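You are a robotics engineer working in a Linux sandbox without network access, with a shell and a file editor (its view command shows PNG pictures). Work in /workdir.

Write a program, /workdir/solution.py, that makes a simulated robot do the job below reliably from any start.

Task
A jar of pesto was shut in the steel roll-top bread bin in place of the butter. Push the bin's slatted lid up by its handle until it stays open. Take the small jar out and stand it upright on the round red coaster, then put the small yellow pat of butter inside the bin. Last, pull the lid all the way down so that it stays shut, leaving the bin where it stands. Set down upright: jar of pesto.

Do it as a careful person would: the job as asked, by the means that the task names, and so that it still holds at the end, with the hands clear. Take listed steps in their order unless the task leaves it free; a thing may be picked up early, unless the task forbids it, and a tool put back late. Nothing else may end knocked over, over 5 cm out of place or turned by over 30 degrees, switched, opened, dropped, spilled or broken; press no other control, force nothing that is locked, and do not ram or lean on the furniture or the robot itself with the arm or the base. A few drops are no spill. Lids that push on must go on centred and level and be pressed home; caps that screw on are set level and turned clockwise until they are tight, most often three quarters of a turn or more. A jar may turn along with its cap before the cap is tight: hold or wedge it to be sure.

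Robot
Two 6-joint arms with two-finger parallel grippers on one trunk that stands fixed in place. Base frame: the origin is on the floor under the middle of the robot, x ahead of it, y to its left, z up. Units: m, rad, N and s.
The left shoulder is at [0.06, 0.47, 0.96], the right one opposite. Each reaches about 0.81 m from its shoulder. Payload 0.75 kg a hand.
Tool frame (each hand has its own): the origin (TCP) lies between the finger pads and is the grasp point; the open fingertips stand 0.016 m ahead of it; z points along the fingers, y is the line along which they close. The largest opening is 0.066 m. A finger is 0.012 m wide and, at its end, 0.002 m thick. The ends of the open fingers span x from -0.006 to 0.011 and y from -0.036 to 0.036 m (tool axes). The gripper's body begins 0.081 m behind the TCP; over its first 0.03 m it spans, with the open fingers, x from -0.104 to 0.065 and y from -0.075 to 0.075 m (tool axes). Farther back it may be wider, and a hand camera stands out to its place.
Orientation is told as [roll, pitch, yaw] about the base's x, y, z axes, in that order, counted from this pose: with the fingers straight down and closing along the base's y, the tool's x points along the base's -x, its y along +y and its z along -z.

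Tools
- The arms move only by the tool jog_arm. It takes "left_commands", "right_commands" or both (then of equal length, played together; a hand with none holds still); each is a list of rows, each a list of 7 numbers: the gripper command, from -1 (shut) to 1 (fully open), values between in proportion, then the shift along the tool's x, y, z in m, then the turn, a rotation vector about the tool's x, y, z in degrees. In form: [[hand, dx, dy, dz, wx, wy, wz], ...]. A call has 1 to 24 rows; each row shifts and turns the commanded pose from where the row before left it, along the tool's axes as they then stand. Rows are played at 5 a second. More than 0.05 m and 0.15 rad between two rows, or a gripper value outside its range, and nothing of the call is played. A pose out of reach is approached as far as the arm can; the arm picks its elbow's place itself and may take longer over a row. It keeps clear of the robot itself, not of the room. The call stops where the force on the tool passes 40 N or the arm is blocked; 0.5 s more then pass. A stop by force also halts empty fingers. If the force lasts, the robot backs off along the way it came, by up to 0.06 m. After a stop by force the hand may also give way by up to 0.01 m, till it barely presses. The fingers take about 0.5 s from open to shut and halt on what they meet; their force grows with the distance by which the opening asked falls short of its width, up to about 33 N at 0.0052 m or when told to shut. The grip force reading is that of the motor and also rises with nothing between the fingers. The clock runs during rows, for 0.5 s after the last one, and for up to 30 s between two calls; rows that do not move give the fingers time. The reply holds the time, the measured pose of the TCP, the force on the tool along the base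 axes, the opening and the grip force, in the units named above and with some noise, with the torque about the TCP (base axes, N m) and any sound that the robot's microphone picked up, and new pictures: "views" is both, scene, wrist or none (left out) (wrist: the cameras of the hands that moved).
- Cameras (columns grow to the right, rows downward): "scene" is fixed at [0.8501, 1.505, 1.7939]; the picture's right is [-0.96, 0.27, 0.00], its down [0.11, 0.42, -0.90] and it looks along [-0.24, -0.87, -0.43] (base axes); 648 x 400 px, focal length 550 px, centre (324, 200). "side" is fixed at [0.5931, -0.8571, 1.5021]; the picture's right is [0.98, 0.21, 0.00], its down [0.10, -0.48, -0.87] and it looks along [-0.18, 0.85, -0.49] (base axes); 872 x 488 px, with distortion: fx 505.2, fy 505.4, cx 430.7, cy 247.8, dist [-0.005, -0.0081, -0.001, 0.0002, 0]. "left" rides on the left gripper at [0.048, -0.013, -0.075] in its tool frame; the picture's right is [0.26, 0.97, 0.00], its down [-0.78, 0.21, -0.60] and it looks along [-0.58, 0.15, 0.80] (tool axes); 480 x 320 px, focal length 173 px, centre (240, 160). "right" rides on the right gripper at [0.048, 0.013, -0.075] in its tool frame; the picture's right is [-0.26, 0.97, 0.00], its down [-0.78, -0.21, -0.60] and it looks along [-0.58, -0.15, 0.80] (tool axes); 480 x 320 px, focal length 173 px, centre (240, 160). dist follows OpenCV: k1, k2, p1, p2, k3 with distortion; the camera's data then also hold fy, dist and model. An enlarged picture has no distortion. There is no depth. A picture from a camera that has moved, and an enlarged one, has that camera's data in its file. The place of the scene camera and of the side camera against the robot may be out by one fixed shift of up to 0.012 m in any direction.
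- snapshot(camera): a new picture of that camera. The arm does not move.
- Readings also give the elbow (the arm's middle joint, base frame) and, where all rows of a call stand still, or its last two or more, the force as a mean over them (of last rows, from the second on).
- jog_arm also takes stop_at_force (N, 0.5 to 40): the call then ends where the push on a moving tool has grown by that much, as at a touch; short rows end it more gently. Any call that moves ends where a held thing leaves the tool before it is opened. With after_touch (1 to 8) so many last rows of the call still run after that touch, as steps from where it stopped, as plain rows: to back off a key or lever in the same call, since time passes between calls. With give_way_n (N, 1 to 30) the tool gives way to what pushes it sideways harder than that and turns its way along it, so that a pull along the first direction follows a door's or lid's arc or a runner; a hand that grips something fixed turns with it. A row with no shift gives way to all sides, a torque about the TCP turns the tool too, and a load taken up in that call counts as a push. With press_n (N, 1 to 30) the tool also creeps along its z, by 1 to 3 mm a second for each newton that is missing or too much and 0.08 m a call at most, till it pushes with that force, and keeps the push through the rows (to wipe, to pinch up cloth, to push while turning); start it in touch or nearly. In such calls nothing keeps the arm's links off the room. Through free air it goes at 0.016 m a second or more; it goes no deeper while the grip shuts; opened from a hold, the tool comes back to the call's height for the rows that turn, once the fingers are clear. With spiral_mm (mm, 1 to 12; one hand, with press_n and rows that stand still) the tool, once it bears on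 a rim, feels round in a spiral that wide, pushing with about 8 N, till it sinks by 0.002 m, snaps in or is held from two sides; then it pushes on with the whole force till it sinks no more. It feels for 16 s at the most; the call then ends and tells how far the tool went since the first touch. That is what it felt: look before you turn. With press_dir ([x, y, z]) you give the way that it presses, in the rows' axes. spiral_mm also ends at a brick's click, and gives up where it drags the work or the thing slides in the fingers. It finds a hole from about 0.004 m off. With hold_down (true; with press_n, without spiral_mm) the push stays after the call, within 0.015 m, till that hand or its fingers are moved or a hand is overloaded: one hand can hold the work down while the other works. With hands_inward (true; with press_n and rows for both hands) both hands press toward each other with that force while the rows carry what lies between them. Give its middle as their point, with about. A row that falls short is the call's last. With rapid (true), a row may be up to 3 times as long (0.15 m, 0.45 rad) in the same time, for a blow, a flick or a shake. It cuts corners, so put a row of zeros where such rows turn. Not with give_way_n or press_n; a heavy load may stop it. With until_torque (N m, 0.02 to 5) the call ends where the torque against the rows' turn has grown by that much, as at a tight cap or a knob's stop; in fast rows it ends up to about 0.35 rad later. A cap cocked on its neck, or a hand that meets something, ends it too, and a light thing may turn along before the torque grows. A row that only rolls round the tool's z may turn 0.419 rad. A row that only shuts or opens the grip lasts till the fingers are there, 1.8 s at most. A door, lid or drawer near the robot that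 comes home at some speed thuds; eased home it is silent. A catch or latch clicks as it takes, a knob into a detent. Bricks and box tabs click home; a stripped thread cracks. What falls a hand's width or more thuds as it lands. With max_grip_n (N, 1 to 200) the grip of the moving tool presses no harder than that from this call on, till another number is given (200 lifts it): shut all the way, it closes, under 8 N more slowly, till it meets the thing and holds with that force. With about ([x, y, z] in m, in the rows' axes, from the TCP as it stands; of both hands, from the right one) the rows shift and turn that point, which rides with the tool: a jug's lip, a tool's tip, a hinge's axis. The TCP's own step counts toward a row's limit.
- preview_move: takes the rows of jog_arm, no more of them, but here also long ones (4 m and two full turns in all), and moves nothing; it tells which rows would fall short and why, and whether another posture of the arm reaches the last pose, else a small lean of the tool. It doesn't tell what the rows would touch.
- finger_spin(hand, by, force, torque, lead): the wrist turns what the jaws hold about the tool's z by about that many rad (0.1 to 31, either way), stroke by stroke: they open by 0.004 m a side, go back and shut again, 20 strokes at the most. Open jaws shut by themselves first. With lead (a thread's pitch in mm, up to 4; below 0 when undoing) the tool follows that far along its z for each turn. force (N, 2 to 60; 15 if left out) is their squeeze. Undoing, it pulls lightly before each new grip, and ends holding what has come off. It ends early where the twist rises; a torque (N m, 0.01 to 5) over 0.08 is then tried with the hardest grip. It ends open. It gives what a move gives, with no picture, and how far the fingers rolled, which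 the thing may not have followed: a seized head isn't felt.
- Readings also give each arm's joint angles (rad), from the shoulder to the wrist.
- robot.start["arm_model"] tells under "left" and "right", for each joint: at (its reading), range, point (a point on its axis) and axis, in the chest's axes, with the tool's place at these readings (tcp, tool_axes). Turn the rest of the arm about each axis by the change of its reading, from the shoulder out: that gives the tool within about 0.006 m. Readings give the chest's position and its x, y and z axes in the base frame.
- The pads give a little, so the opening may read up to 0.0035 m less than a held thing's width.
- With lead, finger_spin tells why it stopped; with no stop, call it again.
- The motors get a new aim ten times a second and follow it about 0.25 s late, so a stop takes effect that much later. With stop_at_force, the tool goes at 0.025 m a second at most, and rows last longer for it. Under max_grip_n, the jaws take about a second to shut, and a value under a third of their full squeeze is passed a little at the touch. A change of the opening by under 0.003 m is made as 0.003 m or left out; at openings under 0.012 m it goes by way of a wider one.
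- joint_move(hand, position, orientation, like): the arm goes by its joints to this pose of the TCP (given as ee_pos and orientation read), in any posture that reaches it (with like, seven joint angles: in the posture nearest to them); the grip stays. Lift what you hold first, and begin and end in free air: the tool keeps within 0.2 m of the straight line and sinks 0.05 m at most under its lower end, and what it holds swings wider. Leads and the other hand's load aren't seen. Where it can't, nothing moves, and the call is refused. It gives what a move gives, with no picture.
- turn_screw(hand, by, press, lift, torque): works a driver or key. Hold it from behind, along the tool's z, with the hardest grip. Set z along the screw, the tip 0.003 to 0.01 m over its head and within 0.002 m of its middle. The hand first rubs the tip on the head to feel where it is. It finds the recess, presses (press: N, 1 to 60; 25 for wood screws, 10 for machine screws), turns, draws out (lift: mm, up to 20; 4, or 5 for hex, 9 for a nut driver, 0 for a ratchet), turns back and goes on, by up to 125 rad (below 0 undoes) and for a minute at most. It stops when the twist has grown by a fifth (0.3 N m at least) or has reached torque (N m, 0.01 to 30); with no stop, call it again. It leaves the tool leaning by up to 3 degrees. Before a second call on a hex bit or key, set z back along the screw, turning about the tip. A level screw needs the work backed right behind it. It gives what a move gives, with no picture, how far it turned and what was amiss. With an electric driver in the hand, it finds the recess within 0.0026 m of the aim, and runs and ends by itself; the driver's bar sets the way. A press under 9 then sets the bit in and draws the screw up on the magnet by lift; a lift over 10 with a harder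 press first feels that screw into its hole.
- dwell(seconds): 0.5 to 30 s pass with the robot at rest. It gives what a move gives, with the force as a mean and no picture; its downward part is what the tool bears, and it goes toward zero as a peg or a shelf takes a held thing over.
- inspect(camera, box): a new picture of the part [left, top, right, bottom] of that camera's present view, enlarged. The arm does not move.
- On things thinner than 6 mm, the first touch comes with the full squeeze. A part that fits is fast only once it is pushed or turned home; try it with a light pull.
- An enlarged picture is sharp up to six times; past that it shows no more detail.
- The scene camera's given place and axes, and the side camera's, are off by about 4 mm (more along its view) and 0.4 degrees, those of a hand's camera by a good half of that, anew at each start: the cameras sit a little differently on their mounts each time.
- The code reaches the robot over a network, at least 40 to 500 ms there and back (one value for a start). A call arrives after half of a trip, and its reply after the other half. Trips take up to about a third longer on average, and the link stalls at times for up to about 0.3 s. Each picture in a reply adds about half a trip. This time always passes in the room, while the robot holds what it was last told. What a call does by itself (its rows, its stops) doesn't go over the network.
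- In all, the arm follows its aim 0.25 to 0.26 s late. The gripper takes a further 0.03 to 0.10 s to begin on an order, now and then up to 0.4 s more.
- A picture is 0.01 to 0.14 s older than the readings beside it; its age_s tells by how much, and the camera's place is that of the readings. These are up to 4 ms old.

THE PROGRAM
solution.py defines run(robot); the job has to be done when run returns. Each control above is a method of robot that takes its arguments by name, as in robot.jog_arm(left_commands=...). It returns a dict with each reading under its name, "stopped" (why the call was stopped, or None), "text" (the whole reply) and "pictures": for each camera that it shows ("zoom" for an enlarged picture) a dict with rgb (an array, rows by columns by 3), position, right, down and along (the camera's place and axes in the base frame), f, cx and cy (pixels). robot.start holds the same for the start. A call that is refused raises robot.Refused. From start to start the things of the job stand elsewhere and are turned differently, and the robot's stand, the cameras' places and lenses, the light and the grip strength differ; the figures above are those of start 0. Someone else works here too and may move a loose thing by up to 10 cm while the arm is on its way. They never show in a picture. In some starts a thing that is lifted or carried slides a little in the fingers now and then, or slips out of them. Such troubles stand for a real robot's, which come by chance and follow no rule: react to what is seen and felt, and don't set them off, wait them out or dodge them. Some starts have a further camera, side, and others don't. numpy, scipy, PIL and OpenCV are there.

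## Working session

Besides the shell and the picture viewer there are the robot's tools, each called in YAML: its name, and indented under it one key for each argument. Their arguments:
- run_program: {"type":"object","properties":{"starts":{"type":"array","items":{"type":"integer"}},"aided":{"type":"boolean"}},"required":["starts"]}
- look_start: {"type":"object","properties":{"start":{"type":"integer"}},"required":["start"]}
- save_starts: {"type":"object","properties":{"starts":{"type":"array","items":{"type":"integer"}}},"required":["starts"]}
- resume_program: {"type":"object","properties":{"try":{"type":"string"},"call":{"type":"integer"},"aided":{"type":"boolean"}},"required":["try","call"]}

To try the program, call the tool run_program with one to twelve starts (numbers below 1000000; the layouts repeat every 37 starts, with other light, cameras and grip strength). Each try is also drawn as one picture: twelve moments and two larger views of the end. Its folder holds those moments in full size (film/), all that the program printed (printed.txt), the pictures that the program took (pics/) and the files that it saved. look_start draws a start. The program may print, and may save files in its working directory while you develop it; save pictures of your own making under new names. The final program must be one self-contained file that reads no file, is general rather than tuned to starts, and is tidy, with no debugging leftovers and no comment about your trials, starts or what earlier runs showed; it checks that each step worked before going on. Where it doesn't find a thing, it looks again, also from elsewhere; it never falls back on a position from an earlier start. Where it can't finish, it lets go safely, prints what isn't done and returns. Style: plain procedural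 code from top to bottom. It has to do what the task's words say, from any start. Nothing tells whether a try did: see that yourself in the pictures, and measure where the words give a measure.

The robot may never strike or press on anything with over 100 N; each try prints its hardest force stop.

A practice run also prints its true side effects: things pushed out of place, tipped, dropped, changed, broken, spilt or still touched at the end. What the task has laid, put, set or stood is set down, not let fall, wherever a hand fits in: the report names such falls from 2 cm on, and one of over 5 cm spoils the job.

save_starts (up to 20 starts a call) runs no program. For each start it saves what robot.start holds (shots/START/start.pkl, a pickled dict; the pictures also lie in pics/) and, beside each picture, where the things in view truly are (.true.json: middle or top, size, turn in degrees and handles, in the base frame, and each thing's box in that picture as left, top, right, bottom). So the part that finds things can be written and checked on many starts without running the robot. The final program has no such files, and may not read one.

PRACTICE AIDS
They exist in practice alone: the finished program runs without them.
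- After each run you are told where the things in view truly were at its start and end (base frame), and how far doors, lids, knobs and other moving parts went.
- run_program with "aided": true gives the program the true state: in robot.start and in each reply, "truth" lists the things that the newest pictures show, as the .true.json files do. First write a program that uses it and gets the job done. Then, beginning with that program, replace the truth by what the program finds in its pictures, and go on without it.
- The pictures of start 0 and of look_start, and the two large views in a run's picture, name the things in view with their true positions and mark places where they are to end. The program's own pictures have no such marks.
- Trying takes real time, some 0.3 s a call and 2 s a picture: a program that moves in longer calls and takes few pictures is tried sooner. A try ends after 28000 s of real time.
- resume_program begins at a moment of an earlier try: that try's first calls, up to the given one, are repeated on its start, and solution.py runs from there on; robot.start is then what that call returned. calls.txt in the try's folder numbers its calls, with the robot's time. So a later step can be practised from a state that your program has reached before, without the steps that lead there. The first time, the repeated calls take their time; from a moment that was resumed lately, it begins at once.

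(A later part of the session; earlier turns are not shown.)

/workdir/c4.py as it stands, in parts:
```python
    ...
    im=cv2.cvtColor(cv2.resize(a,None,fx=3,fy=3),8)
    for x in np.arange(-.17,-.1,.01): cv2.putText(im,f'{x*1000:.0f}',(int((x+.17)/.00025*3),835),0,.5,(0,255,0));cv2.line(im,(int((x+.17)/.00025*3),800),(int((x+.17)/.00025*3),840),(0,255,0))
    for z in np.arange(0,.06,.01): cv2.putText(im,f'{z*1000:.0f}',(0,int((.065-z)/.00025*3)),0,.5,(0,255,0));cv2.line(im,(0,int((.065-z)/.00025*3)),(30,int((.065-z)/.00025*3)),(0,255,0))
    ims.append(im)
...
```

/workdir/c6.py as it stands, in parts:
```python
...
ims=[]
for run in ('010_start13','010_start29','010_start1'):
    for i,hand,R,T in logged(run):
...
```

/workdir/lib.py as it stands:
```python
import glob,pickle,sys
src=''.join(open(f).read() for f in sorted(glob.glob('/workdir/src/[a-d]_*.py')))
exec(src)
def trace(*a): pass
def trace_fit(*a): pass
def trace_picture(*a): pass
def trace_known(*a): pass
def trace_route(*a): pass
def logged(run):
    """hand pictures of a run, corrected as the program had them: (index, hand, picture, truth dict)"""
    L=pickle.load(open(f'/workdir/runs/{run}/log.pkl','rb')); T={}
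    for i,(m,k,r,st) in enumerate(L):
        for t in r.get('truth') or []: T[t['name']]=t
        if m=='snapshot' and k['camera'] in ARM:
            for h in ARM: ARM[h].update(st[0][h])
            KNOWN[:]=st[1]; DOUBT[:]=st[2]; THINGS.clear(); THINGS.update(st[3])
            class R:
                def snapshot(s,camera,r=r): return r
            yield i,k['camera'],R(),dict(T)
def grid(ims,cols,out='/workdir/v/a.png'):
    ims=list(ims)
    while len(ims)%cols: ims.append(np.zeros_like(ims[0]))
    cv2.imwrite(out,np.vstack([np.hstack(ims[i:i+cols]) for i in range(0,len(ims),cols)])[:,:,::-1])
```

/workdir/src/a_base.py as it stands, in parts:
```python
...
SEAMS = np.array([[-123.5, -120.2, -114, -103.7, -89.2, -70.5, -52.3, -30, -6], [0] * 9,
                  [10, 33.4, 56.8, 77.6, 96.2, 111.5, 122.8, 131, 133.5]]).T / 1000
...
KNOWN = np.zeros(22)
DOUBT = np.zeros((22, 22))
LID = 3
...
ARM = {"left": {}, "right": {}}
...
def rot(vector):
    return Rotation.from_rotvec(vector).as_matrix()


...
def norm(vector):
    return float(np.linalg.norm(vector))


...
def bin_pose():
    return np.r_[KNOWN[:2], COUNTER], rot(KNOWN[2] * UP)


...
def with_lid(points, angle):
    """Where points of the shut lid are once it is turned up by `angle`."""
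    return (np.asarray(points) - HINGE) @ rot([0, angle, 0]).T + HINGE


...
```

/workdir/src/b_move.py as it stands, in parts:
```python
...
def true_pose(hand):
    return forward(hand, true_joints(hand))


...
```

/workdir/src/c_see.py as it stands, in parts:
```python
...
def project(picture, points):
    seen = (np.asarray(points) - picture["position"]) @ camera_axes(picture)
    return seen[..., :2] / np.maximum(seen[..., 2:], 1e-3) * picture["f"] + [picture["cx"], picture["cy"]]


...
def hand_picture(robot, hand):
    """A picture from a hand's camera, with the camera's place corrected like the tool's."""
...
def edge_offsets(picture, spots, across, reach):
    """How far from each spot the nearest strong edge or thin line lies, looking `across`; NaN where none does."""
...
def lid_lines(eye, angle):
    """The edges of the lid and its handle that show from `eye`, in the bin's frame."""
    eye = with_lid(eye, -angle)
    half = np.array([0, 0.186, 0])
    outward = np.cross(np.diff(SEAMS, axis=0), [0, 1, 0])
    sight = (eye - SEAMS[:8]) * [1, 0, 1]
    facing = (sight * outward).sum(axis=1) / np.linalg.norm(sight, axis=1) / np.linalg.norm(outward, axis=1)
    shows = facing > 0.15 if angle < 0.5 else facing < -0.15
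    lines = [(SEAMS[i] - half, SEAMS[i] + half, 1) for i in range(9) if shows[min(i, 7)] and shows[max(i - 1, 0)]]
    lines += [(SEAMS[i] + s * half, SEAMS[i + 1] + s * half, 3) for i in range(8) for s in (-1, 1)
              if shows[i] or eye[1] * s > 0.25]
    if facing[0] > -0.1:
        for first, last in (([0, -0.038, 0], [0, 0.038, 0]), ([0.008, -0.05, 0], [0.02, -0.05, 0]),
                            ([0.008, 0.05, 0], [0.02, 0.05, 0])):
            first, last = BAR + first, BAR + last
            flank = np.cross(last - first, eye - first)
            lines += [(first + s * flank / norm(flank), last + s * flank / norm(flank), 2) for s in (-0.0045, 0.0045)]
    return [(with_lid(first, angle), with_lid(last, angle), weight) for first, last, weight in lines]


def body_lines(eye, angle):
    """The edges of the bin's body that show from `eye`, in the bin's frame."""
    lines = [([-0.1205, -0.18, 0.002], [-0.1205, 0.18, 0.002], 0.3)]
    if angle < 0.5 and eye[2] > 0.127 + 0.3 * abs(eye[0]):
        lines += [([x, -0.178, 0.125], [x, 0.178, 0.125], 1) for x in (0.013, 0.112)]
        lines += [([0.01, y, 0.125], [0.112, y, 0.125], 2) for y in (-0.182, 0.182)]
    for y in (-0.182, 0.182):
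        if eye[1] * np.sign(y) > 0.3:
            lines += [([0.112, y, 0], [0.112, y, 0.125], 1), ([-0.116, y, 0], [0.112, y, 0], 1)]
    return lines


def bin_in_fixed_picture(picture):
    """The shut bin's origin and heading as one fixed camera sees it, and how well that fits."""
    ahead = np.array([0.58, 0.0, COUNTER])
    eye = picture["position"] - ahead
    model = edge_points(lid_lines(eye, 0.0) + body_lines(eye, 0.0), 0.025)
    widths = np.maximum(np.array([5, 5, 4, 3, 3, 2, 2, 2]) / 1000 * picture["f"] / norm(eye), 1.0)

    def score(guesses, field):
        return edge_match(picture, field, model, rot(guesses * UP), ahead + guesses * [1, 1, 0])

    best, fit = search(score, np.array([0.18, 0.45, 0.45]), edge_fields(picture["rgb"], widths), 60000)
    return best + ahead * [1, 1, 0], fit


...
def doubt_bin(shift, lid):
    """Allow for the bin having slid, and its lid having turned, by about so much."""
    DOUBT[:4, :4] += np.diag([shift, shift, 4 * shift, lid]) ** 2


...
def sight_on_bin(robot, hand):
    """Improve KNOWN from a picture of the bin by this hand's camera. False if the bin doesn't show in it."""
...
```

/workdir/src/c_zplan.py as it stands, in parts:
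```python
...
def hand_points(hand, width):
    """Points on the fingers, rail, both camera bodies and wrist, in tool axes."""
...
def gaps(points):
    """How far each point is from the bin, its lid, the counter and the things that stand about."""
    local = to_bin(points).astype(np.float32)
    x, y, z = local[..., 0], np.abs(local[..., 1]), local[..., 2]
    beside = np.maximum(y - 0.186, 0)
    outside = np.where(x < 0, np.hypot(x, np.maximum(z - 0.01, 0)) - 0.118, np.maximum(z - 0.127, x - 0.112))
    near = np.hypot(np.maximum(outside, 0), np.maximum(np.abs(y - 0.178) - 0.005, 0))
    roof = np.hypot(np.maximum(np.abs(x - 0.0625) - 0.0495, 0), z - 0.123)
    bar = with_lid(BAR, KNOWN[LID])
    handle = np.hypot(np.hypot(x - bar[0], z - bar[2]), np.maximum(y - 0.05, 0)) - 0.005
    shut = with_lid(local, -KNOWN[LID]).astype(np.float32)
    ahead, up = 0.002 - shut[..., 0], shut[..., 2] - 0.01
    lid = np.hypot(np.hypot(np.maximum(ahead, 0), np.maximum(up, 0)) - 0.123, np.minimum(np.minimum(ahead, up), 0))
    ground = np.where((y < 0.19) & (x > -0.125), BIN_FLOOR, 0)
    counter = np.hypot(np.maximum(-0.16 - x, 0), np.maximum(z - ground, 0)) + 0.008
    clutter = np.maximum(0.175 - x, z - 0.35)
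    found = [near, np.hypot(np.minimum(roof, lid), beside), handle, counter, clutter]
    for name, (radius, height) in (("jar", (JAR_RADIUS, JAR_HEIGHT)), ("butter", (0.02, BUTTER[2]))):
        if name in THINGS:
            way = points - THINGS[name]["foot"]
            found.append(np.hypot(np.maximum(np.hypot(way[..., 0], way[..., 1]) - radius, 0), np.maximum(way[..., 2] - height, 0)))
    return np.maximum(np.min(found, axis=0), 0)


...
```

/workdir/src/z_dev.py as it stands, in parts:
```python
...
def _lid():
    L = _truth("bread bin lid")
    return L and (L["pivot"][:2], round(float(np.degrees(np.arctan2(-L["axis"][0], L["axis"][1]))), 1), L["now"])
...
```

View /workdir/v/a.png

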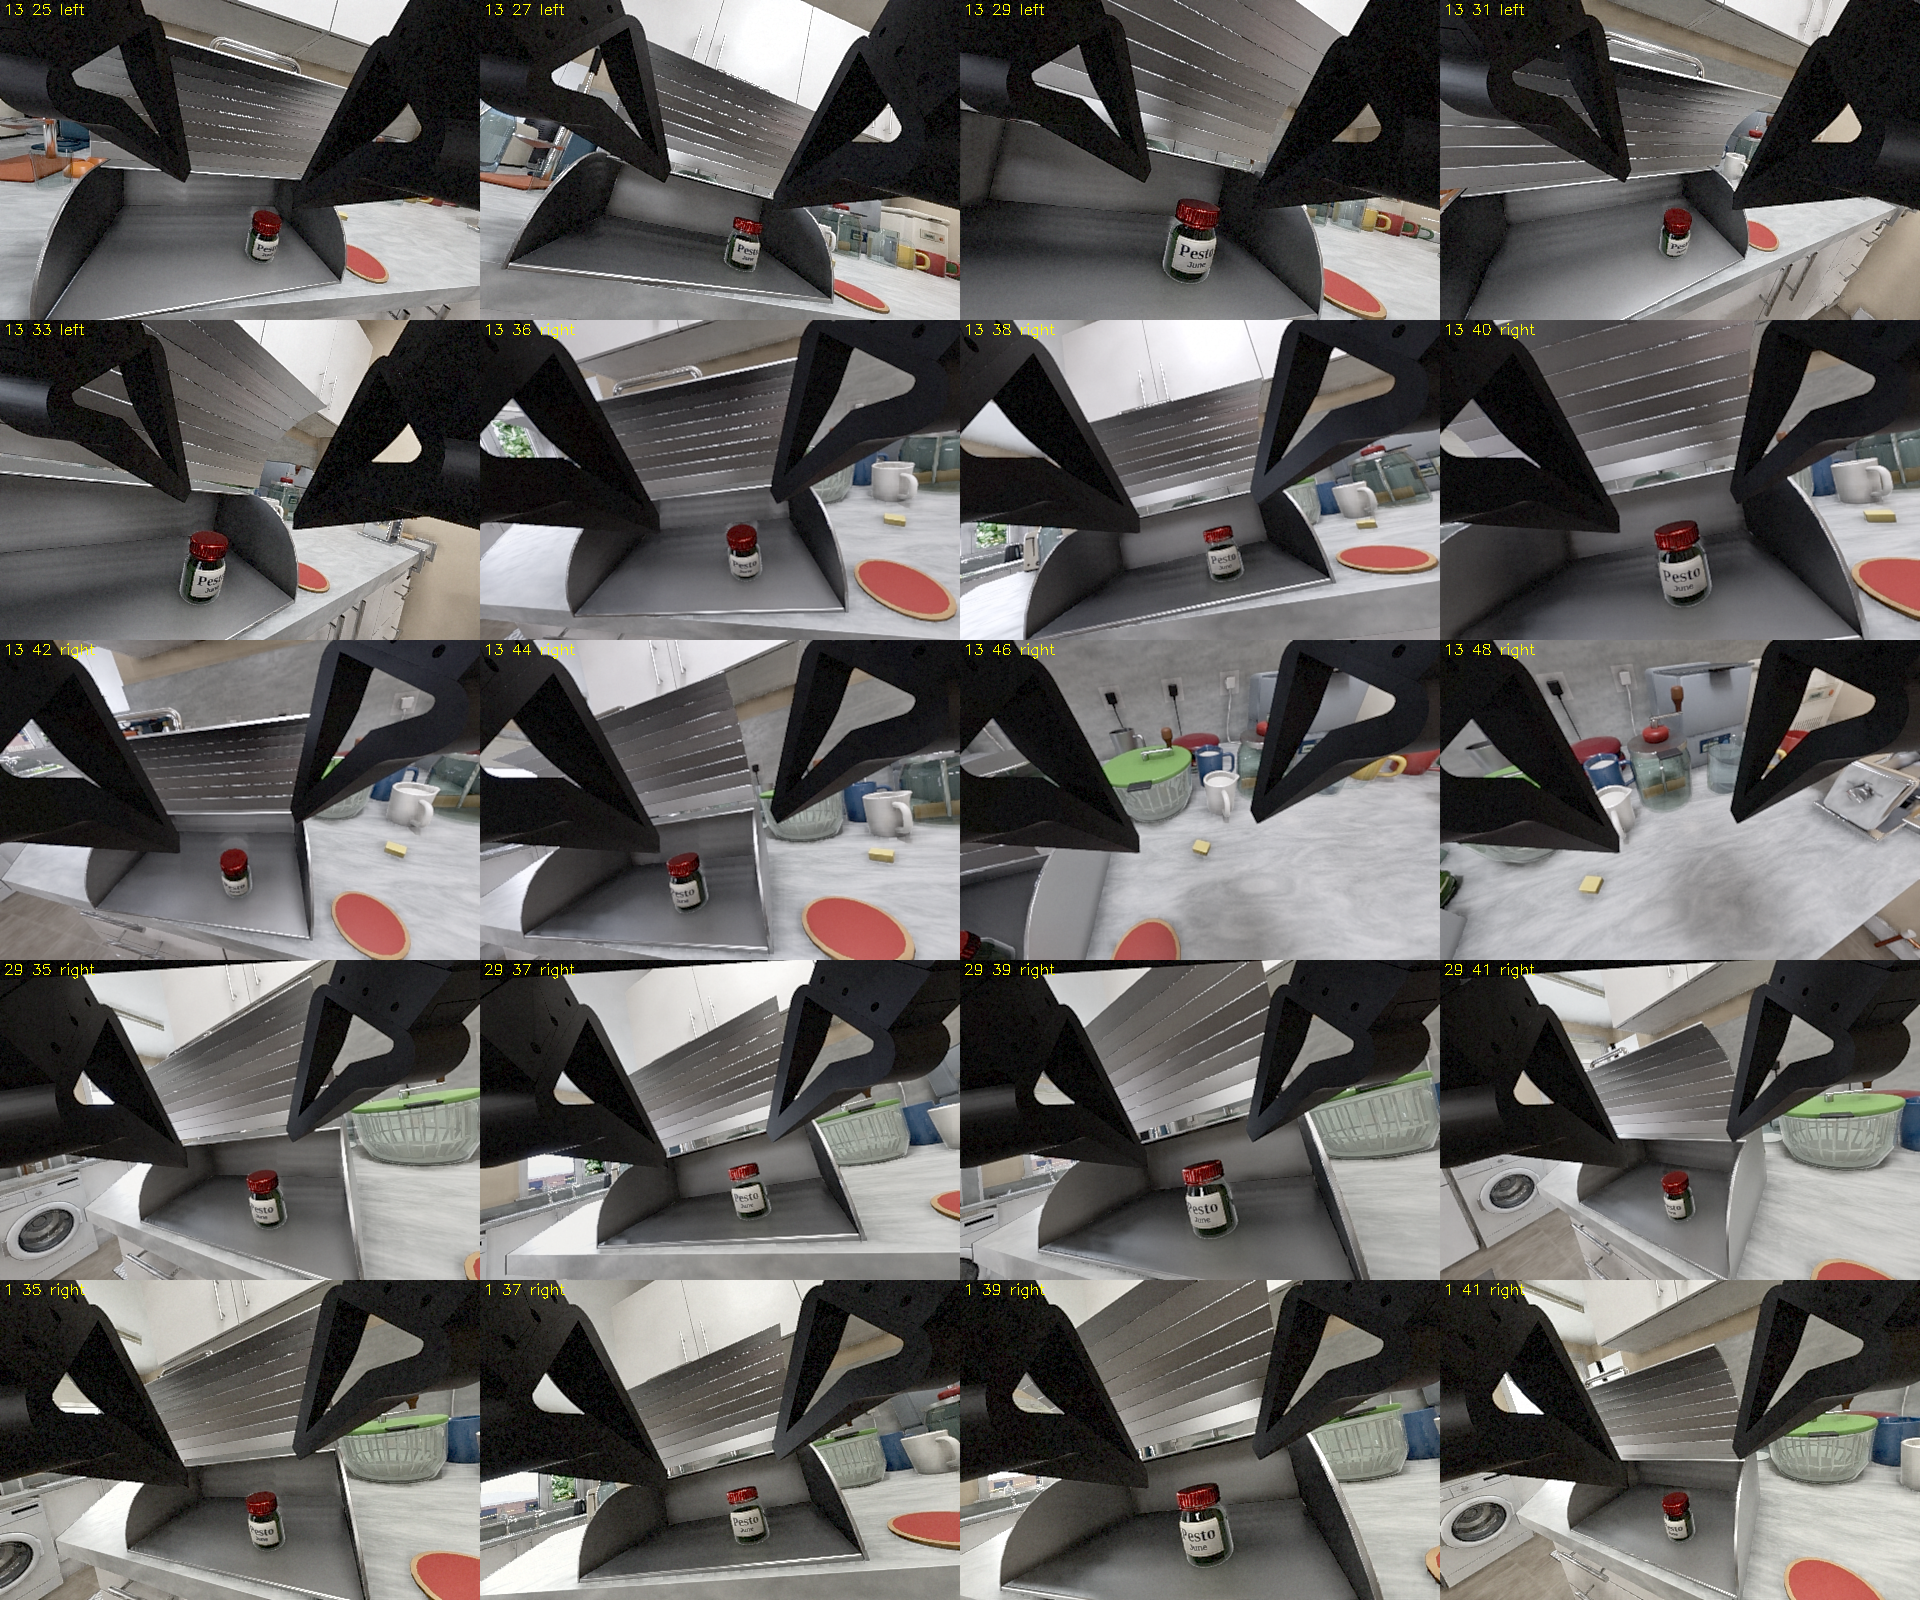

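```bash
cd /workdir; cat > c7.py <<'E'
from lib import *
import warnings; warnings.simplefilter('ignore')
V=[]
for run in ('010_start13','010_start29','010_start1'):
    first=None
    for i,hand,R,T in logged(run):
        if KNOWN[LID]<1 or ARM[hand]['opening']<.06: continue
        p=hand_picture(R,hand); g=np.sqrt(p['rgb'].astype(np.float32).mean(2)+8); g[p['hidden']]=np.nan
        V.append((p,g,bin_pose(),np.radians(T['bread bin lid']['now'])))
def tomo(P,lid=False):
    acc=[]
    for p,g,(O,A),a in V:
        W=(with_lid(P,a) if lid else P)@A.T+O
        u=project(p,W)-.5
        v=np.nanmean(map_coordinates(g,[u[...,1],u[...,0]],order=1,cval=np.nan),axis=2) if P.shape[2]==1 else map_coordinates(g,[u[...,1],u[...,0]],order=1,cval=np.nan).mean(2)
        gx,gz=np.gradient(v); e=np.hypot(gx,gz); acc.append(np.minimum(e/np.nanmean(e),6))
    return np.nanmean(acc,0)
def draw(a,xs,zs):
    a=np.clip(np.nan_to_num(a)/np.nanpercentile(a,99.7)*255,0,255).astype(np.uint8); im=cv2.cvtColor(cv2.resize(a,None,fx=2,fy=2),8)
    for x in np.arange(-.14,.14,.02):
        c=int((x-xs[0])/.0005*2); cv2.putText(im,f'{x*1000:.0f}',(c,im.shape[0]-3),0,.45,(0,255,0))
        for z in np.arange(0,.15,.02): cv2.drawMarker(im,(c,int((zs[0]-z)/.0005*2)),(0,200,0),0,7); cv2.putText(im,f'{z*1000:.0f}',(0,int((zs[0]-z)/.0005*2)),0,.45,(0,255,0))
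    return im
xs=np.arange(-.14,.10,.0005); zs=np.arange(.15,-.015,-.0005)
def P(ys): 
    Z,X,Y=np.meshgrid(zs,xs,ys,indexing='ij'); return np.stack([X,Y,Z],-1)
ims=[draw(tomo(P([y])),xs,zs) for y in (-0.179,0.179)]
ims.append(draw(np.nanmean([tomo(P(np.linspace(y,y+.03,3))) for y in(-.15,-.02,.05)],0),xs,zs))
im=draw(np.nanmean([tomo(P(np.linspace(y,y+.03,3)),True) for y in(-.12,-.07,-.02)],0),xs,zs)
for x,_,z in SEAMS: cv2.circle(im,(int((x-xs[0])/.0005*2),int((zs[0]-z)/.0005*2)),3,(255,0,0),-1)
ims.append(im); grid(ims,2); pickle.dump(V,open('c7.pkl','wb'))
E
time python3 c7.py
```

```text
real	0m13.179s
user	0m13.137s
sys	0m0.268s
```

View /workdir/v/a.png

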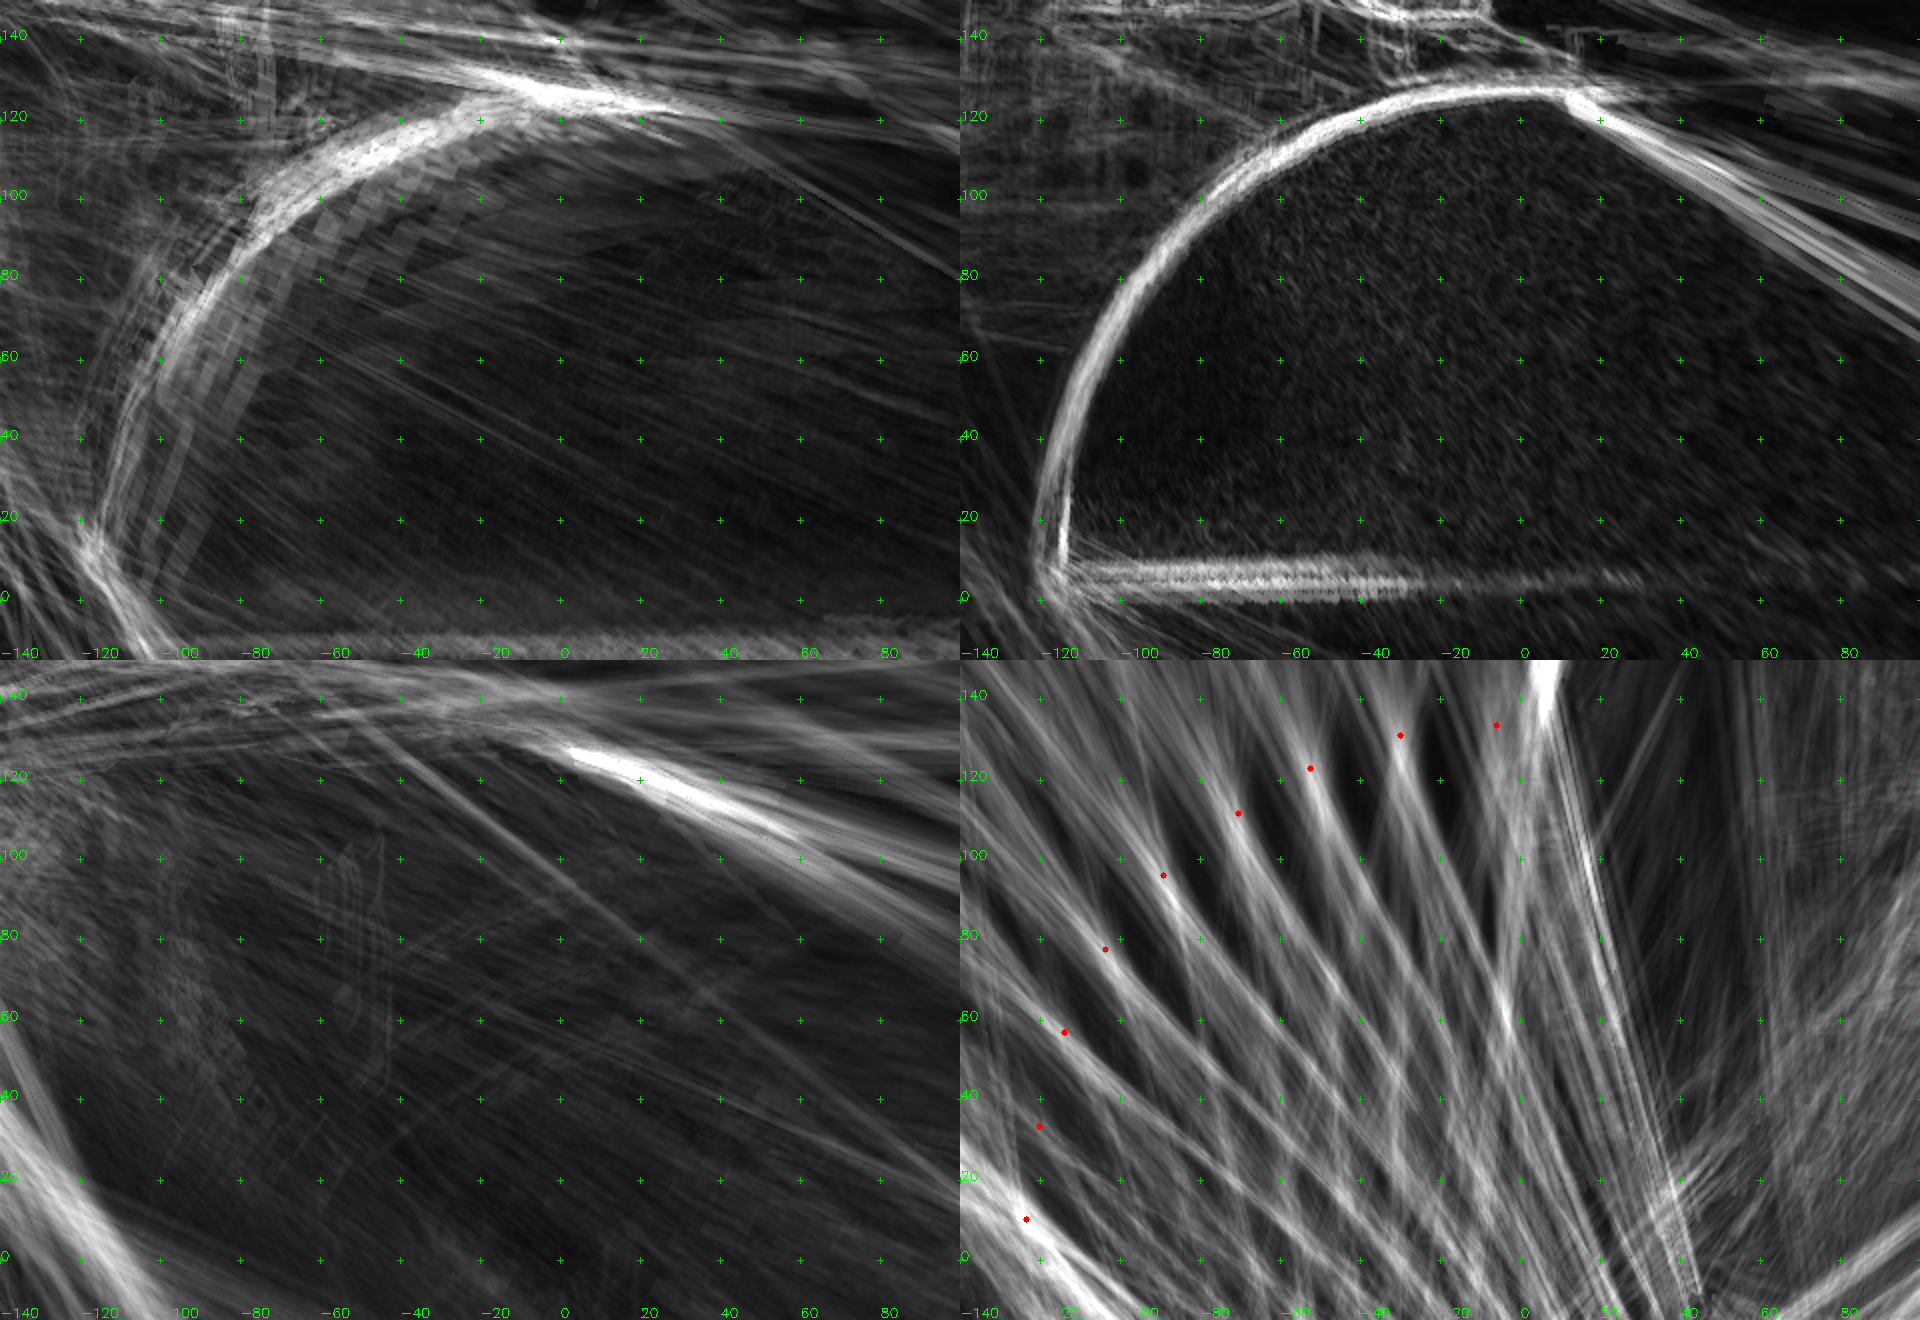

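```bash
cd /workdir; cat > c8.py <<'E'
from lib import *
V=pickle.load(open('c7.pkl','rb'))
# S: wall y, rx, rz, z0, lip x, lip z, roof x, roof z, inner seam inset
S0=np.array([0.18,0.117,0.117,0.01,-0.116,0.008,0.012,0.124,0.002])
def model(S,a):
    P=[];W=[];k=[]
    for s in(-1,1):
        for t in np.linspace(0.05,1.3,22): P.append([-S[1]*np.cos(t),s*S[0],S[3]+S[2]*np.sin(t)]);W.append([np.sin(t),0,np.cos(t)]);k.append(0 if s<0 else 1)
    for y in np.linspace(-.17,.17,25):
        P+= [[S[4],y,S[5]],[S[6],y,S[7]]];W+=[[0,1,0]]*2;k+=[2,3]
    c=np.array([0,0,.01]); R=SEAMS-(SEAMS-c)/0.124*S[8]
    for i in range(8):
        for y in np.linspace(-.17,.17,14): P.append(with_lid(R[i]+[0,y,0],a));W.append([0,1,0]);k.append(4)
        for s in(-1,1):
            for f in(.3,.7): P.append(with_lid(R[i]*f+R[i+1]*(1-f)+[0,s*.186,0],a));W.append(with_lid(R[i+1],a)-with_lid(R[i],a));k.append(5)
    W=np.array(W,float);return np.array(P),W/np.linalg.norm(W,axis=1)[:,None],np.array(k)
def px(v,g,P):
    p,_,(O,A),a=v; return project(p,(P@A.T+O-p['position']-g[:3])@rot(g[3:])+p['position'])
N=len(V); x=np.zeros(9+6*N); prior=np.r_[np.full(9,.005),np.tile(np.repeat([.002,.007],3),N)]
for it in range(10):
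    H=np.diag(1/prior**2); b=-x/prior**2; S=S0+x[:9]; rs=[];ks=[]
    for i,v in enumerate(V):
        g=x[9+6*i:][:6]; P,W,k=model(S,v[3]); u=px(v,g,P); n=(px(v,g,P+1e-3*W)-u)[:,::-1]*[1,-1]; n/=np.linalg.norm(n,axis=1)[:,None]
        o=edge_offsets(v[0],u,n,4 if it<5 else 3); 
        J=np.array([((px(v,g,model(S+e,v[3])[0])-u)*n).sum(1) for e in np.eye(9)*1e-5]+[((px(v,g+e,P)-u)*n).sum(1) for e in np.eye(6)*1e-5])/1e-5
        w=np.nan_to_num(1/(1+o**2)); idx=np.r_[:9,9+6*i+np.arange(6)]
        H[np.ix_(idx,idx)]+=(J*w)@J.T; b[idx]+=(J*w)@np.nan_to_num(o); rs.append(o);ks.append(k)
    x+=np.linalg.solve(H,b)
rs=np.concatenate(rs);ks=np.concatenate(ks)
print(np.round((S0+x[:9])*1000,1),[round(np.nanmedian(np.abs(rs[ks==k])),2) for k in range(6)])
G=x[9:].reshape(-1,6); print(np.round(G.mean(0)*[1e3,1e3,1e3,57,57,57],1),np.round(G.std(0)*[1e3,1e3,1e3,57,57,57],1))
ims=[]
for i,box in ((1,(120,0)),(6,(60,10)),(18,(50,0)),(31,(60,0))):
    v=V[i]; im=cv2.resize((255*(v[0]['rgb']/255)**.7).astype(np.uint8),None,fx=6,fy=6,interpolation=cv2.INTER_CUBIC)
    for u in px(v,G[i],model(S,v[3])[0]): cv2.circle(im,tuple(np.round(u*6-.5).astype(int)),2,(0,255,0),-1)
    ims.append(im[box[1]*6:box[1]*6+720,box[0]*6:box[0]*6+960][::-1,::-1])
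grid(ims,2)
E
time python3 c8.py
```

```text
[ 181.5  114.2  113.7   10.7 -116.5    6.5   13.9  123.2    2.4] [np.float64(0.49), np.float64(0.21), np.float64(0.32), np.float64(0.16), np.float64(0.39), np.float64(0.31)]
[ 0.4  0.4 -1.1  0.1  0.2 -0.3] [1.5 1.  1.2 0.3 0.3 0.2]
real	0m7.707s
user	0m7.615s
sys	0m0.299s
```

View /workdir/v/a.png

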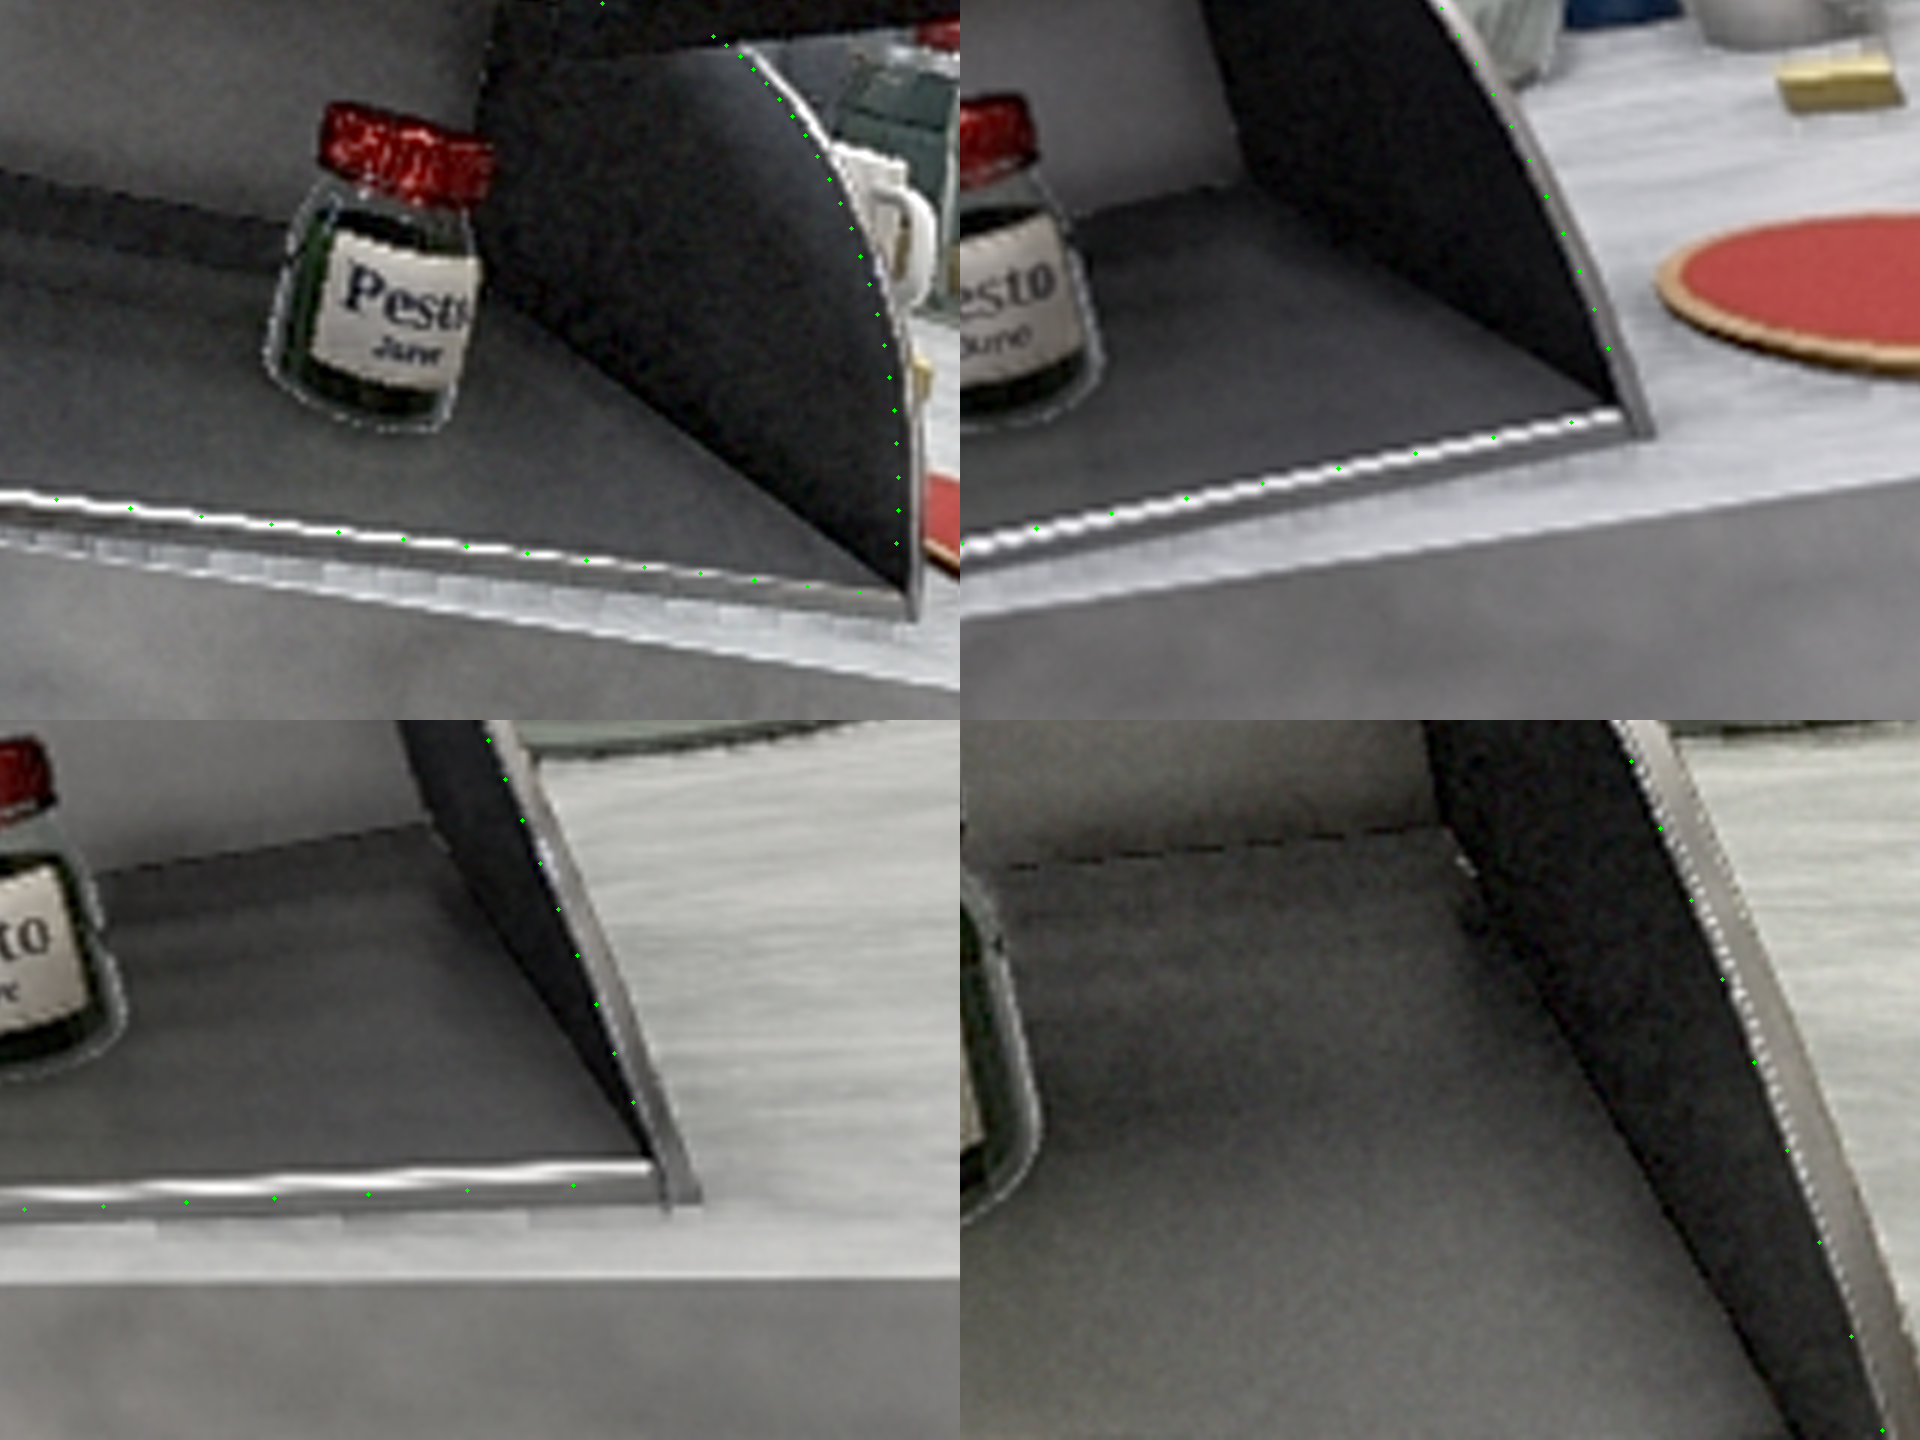

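```bash
cd /workdir; python3 - <<'E'
s=open('src/c_see.py').read()
a=s.index('def body_lines'); b=s.index('def bin_in_fixed')
s=s[:a]+'''def body_lines(eye, angle):
    """The edges of the bin's body that show from `eye`, in the bin's frame."""
    lines = [([-0.116, -0.18, 0], [-0.116, 0.18, 0], 0.5)]
    if angle >= 0.5:
        lines += [([x, -0.18, z], [x, 0.18, z], 1) for x, z in ((-0.116, 0.0065), (0.014, 0.123))]
        for y in (-0.181, 0.181):
            rim = [[-0.115 * np.cos(arc), y, 0.0105 + 0.114 * np.sin(arc)] for arc in np.linspace(0, 1.4, 9)]
            lines += [(first, last, 2) for first, last in zip(rim, rim[1:])]
    elif eye[2] > 0.127 + 0.3 * abs(eye[0]):
        lines += [([x, -0.18, 0.125], [x, 0.18, 0.125], 1) for x in (0.014, 0.112)]
        lines += [([0.01, y, 0.125], [0.112, y, 0.125], 2) for y in (-0.185, 0.185)]
    for y in (-0.185, 0.185):
        if eye[1] * np.sign(y) > 0.3:
            lines += [([0.112, y, 0], [0.112, y, 0.125], 1), ([-0.116, y, 0], [0.112, y, 0], 1)]
    return lines


'''+s[b:]
s=s.replace('''    lines = [(SEAMS[i] - half, SEAMS[i] + half, 1) for i in range(9) if shows[min(i, 7)] and shows[max(i - 1, 0)]]
    lines += [(SEAMS[i] + s * half, SEAMS[i + 1] + s * half, 3) for i in range(8) for s in (-1, 1)
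''','''    seams = SEAMS if angle < 0.5 else SEAMS * 0.98
    lines = [(seams[i] - half, seams[i] + half, 1) for i in range(9) if shows[min(i, 7)] and shows[max(i - 1, 0)]]
    lines += [(seams[i] + s * half, seams[i + 1] + s * half, 3) for i in range(8) for s in (-1, 1)
''')
open('src/c_see.py','w').write(s)
s=open('src/c_zplan.py').read()
s=s.replace("np.abs(y - 0.178) - 0.005","np.abs(y - 0.183) - 0.003").replace("- 0.118, np.max","- 0.117, np.max")
open('src/c_zplan.py','w').write(s)
E
cat > c9.py <<'E'
from lib import *
import lib
lib.trace=lambda *a: print(*a[2:],end=' ')
ims=[]
for run in ('010_start13','010_start29','010_start1'):
    K=None
    for i,hand,R,T in logged(run):
        if KNOWN[LID]<1: continue
        if i in (35,36,25,24) or (run[-2:]=='29' and ARM[hand]['opening']<.03 and len(ims)<4):
            p=hand_picture(R,hand); im=cv2.resize((255*(p['rgb']/255)**0.5).astype(np.uint8),None,fx=1.5,fy=1.5)
            pt,A=true_pose(hand)
            for u in project(p,hand_points(hand,ARM[hand]['opening'])[:64]@A.T+pt): cv2.circle(im,tuple(np.round(u*1.5-.5).astype(int)),2,(0,255,0),-1)
            ims.append(im)
        if K is None: K=KNOWN.copy(),DOUBT.copy()
        KNOWN[:]=K[0];DOUBT[:]=K[1]; KNOWN[LID]+=0.03; doubt_bin(0.003,0.05)
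        print(run,i,hand[0],end=' '); print(sight_on_bin(R,hand),np.round((KNOWN[:2]-K[0][:2])*1000,1),np.round(np.degrees([KNOWN[2]-K[0][2],KNOWN[3]]),1),T['bread bin lid']['now'])
grid(ims[:6],2)
E
python3 c9.py
```

```text
010_start13 22 l fit 0.20 matched 78 of 103/309, 1.1 sigma False [0. 0.] [  0.  103.5] 101.1
010_start13 25 l fit 0.26 matched 98 of 106/411, 1.0 sigma True [-0.3 -0.1] [  0.6 102.5] 101.1
010_start13 27 l fit 0.29 matched 145 of 152/411, 1.3 sigma True [0.3 0.3] [  0.6 101.8] 101.1
010_start13 29 l fit 0.21 matched 75 of 83/411, 1.3 sigma True [-1.5  1.1] [  0.3 102.9] 101.1
010_start13 31 l fit 0.27 matched 123 of 146/411, 1.2 sigma True [-0.5 -0.9] [1.000e-01 1.017e+02] 101.1
010_start13 33 l fit 0.26 matched 128 of 144/411, 1.8 sigma True [-0.9 -0.3] [  0.5 102. ] 101.1
010_start13 36 r fit 0.24 matched 50 of 71/411, 1.1 sigma True [-1.1  0.3] [  0.2 102.6] 101.1
010_start13 38 r fit 0.30 matched 156 of 175/411, 2.0 sigma True [1.8 0.6] [  1.  101.6] 101.1
010_start13 40 r fit 0.28 matched 89 of 106/411, 1.6 sigma True [-0.2  0.1] [  0.6 101.5] 101.1
010_start13 42 r fit 0.23 matched 61 of 76/411, 1.8 sigma True [-1.2 -2.7] [  0.6 101.7] 101.1
010_start13 44 r fit 0.32 matched 136 of 157/411, 1.3 sigma True [1.1 1. ] [  0.6 101.9] 101.1
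010_start13 46 r fit 0.10 matched 22 of 26/434, 0.3 sigma False [0. 0.] [  0.  103.5] 101.1
010_start13 48 r fit 0.05 matched 5 of 5/434, 0.4 sigma False [0. 0.] [  0.  103.5] 101.1
010_start29 21 l fit 0.20 matched 61 of 82/309, 1.4 sigma True [ 1.8 -2.6] [  0.3 101.7] 101.8
010_start29 24 l fit 0.27 matched 104 of 110/411, 0.9 sigma True [ 0.6 -0.2] [  0.4 103.8] 101.8
010_start29 26 l fit 0.28 matched 159 of 161/411, 0.7 sigma True [ 1.1 -0.1] [  0.3 103.1] 101.8
010_start29 28 l fit 0.27 matched 112 of 117/411, 1.8 sigma True [-3.5  0.2] [  0.6 105.5] 101.8
010_start29 30 l fit 0.31 matched 121 of 136/411, 1.0 sigma True [0.4 0.2] [  0.4 102.5] 101.8
010_start29 32 l fit 0.26 matched 131 of 147/411, 2.0 sigma True [ 0.5 -0.8] [  0.4 102.1] 101.8
010_start29 35 r fit 0.34 matched 167 of 185/411, 1.6 sigma True [-1.4 -1.8] [  0.2 103.3] 101.8
010_start29 37 r fit 0.29 matched 177 of 190/411, 2.9 sigma True [1.7 0.9] [  0.6 101.6] 101.8
010_start29 39 r fit 0.30 matched 128 of 137/411, 2.6 sigma True [-0.9  0.6] [-1.000e-01  1.035e+02] 101.8
010_start29 41 r fit 0.35 matched 173 of 194/411, 1.9 sigma True [-2.2  0.9] [1.00e-01 1.03e+02] 101.8
010_start29 43 r fit 0.39 matched 185 of 205/411, 1.5 sigma True [-2.   0.7] [  0.2 102.7] 101.8
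010_start29 45 r fit 0.14 matched 33 of 41/434, 0.9 sigma False [0. 0.] [  0.  103.8] 101.8
010_start29 47 r fit 0.07 matched 11 of 11/434, 0.6 sigma False [0. 0.] [  0.  103.8] 101.8
010_start1 21 l fit 0.22 matched 82 of 102/309, 2.1 sigma True [ 1.6 -3.7] [  0.3 101.6] 101.9
010_start1 24 l fit 0.28 matched 81 of 82/411, 0.7 sigma True [-0.7  0.6] [1.000e-01 1.038e+02] 101.9
010_start1 26 l fit 0.29 matched 133 of 147/411, 0.3 sigma True [ 0. -0.] [1.000e-01 1.029e+02] 101.9
010_start1 28 l fit 0.27 matched 88 of 105/411, 1.0 sigma True [-0.2  0.8] [  0.2 101.8] 101.9
010_start1 30 l fit 0.30 matched 100 of 116/411, 1.3 sigma True [-0.7 -0.1] [  0.2 101.9] 101.9
010_start1 32 l fit 0.23 matched 108 of 124/411, 1.1 sigma True [ 0.  -0.2] [  0.2 102.3] 101.9
010_start1 35 r fit 0.31 matched 154 of 173/411, 1.0 sigma True [-2.  -0.5] [ -0.2 102.9] 101.9
010_start1 37 r fit 0.30 matched 165 of 169/411, 1.7 sigma True [-0.2  1.5] [  0.2 102.7] 101.9
010_start1 39 r fit 0.31 matched 116 of 124/411, 1.6 sigma True [-1.9  1.6] [  0.  103.3] 101.9
010_start1 41 r fit 0.37 matched 163 of 191/411, 1.4 sigma True [-1.7  0.9] [-1.000e-01  1.027e+02] 101.9
010_start1 43 r fit 0.39 matched 175 of 190/411, 1.7 sigma True [-1.3  1.1] [  0.5 101.5] 101.9
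010_start1 45 r fit 0.11 matched 15 of 20/434, 0.9 sigma False [0. 0.] [  0.  103.6] 101.9
010_start1 47 r fit 0.07 matched 11 of 11/434, 1.0 sigma False [0. 0.] [  0.  103.6] 101.9
```

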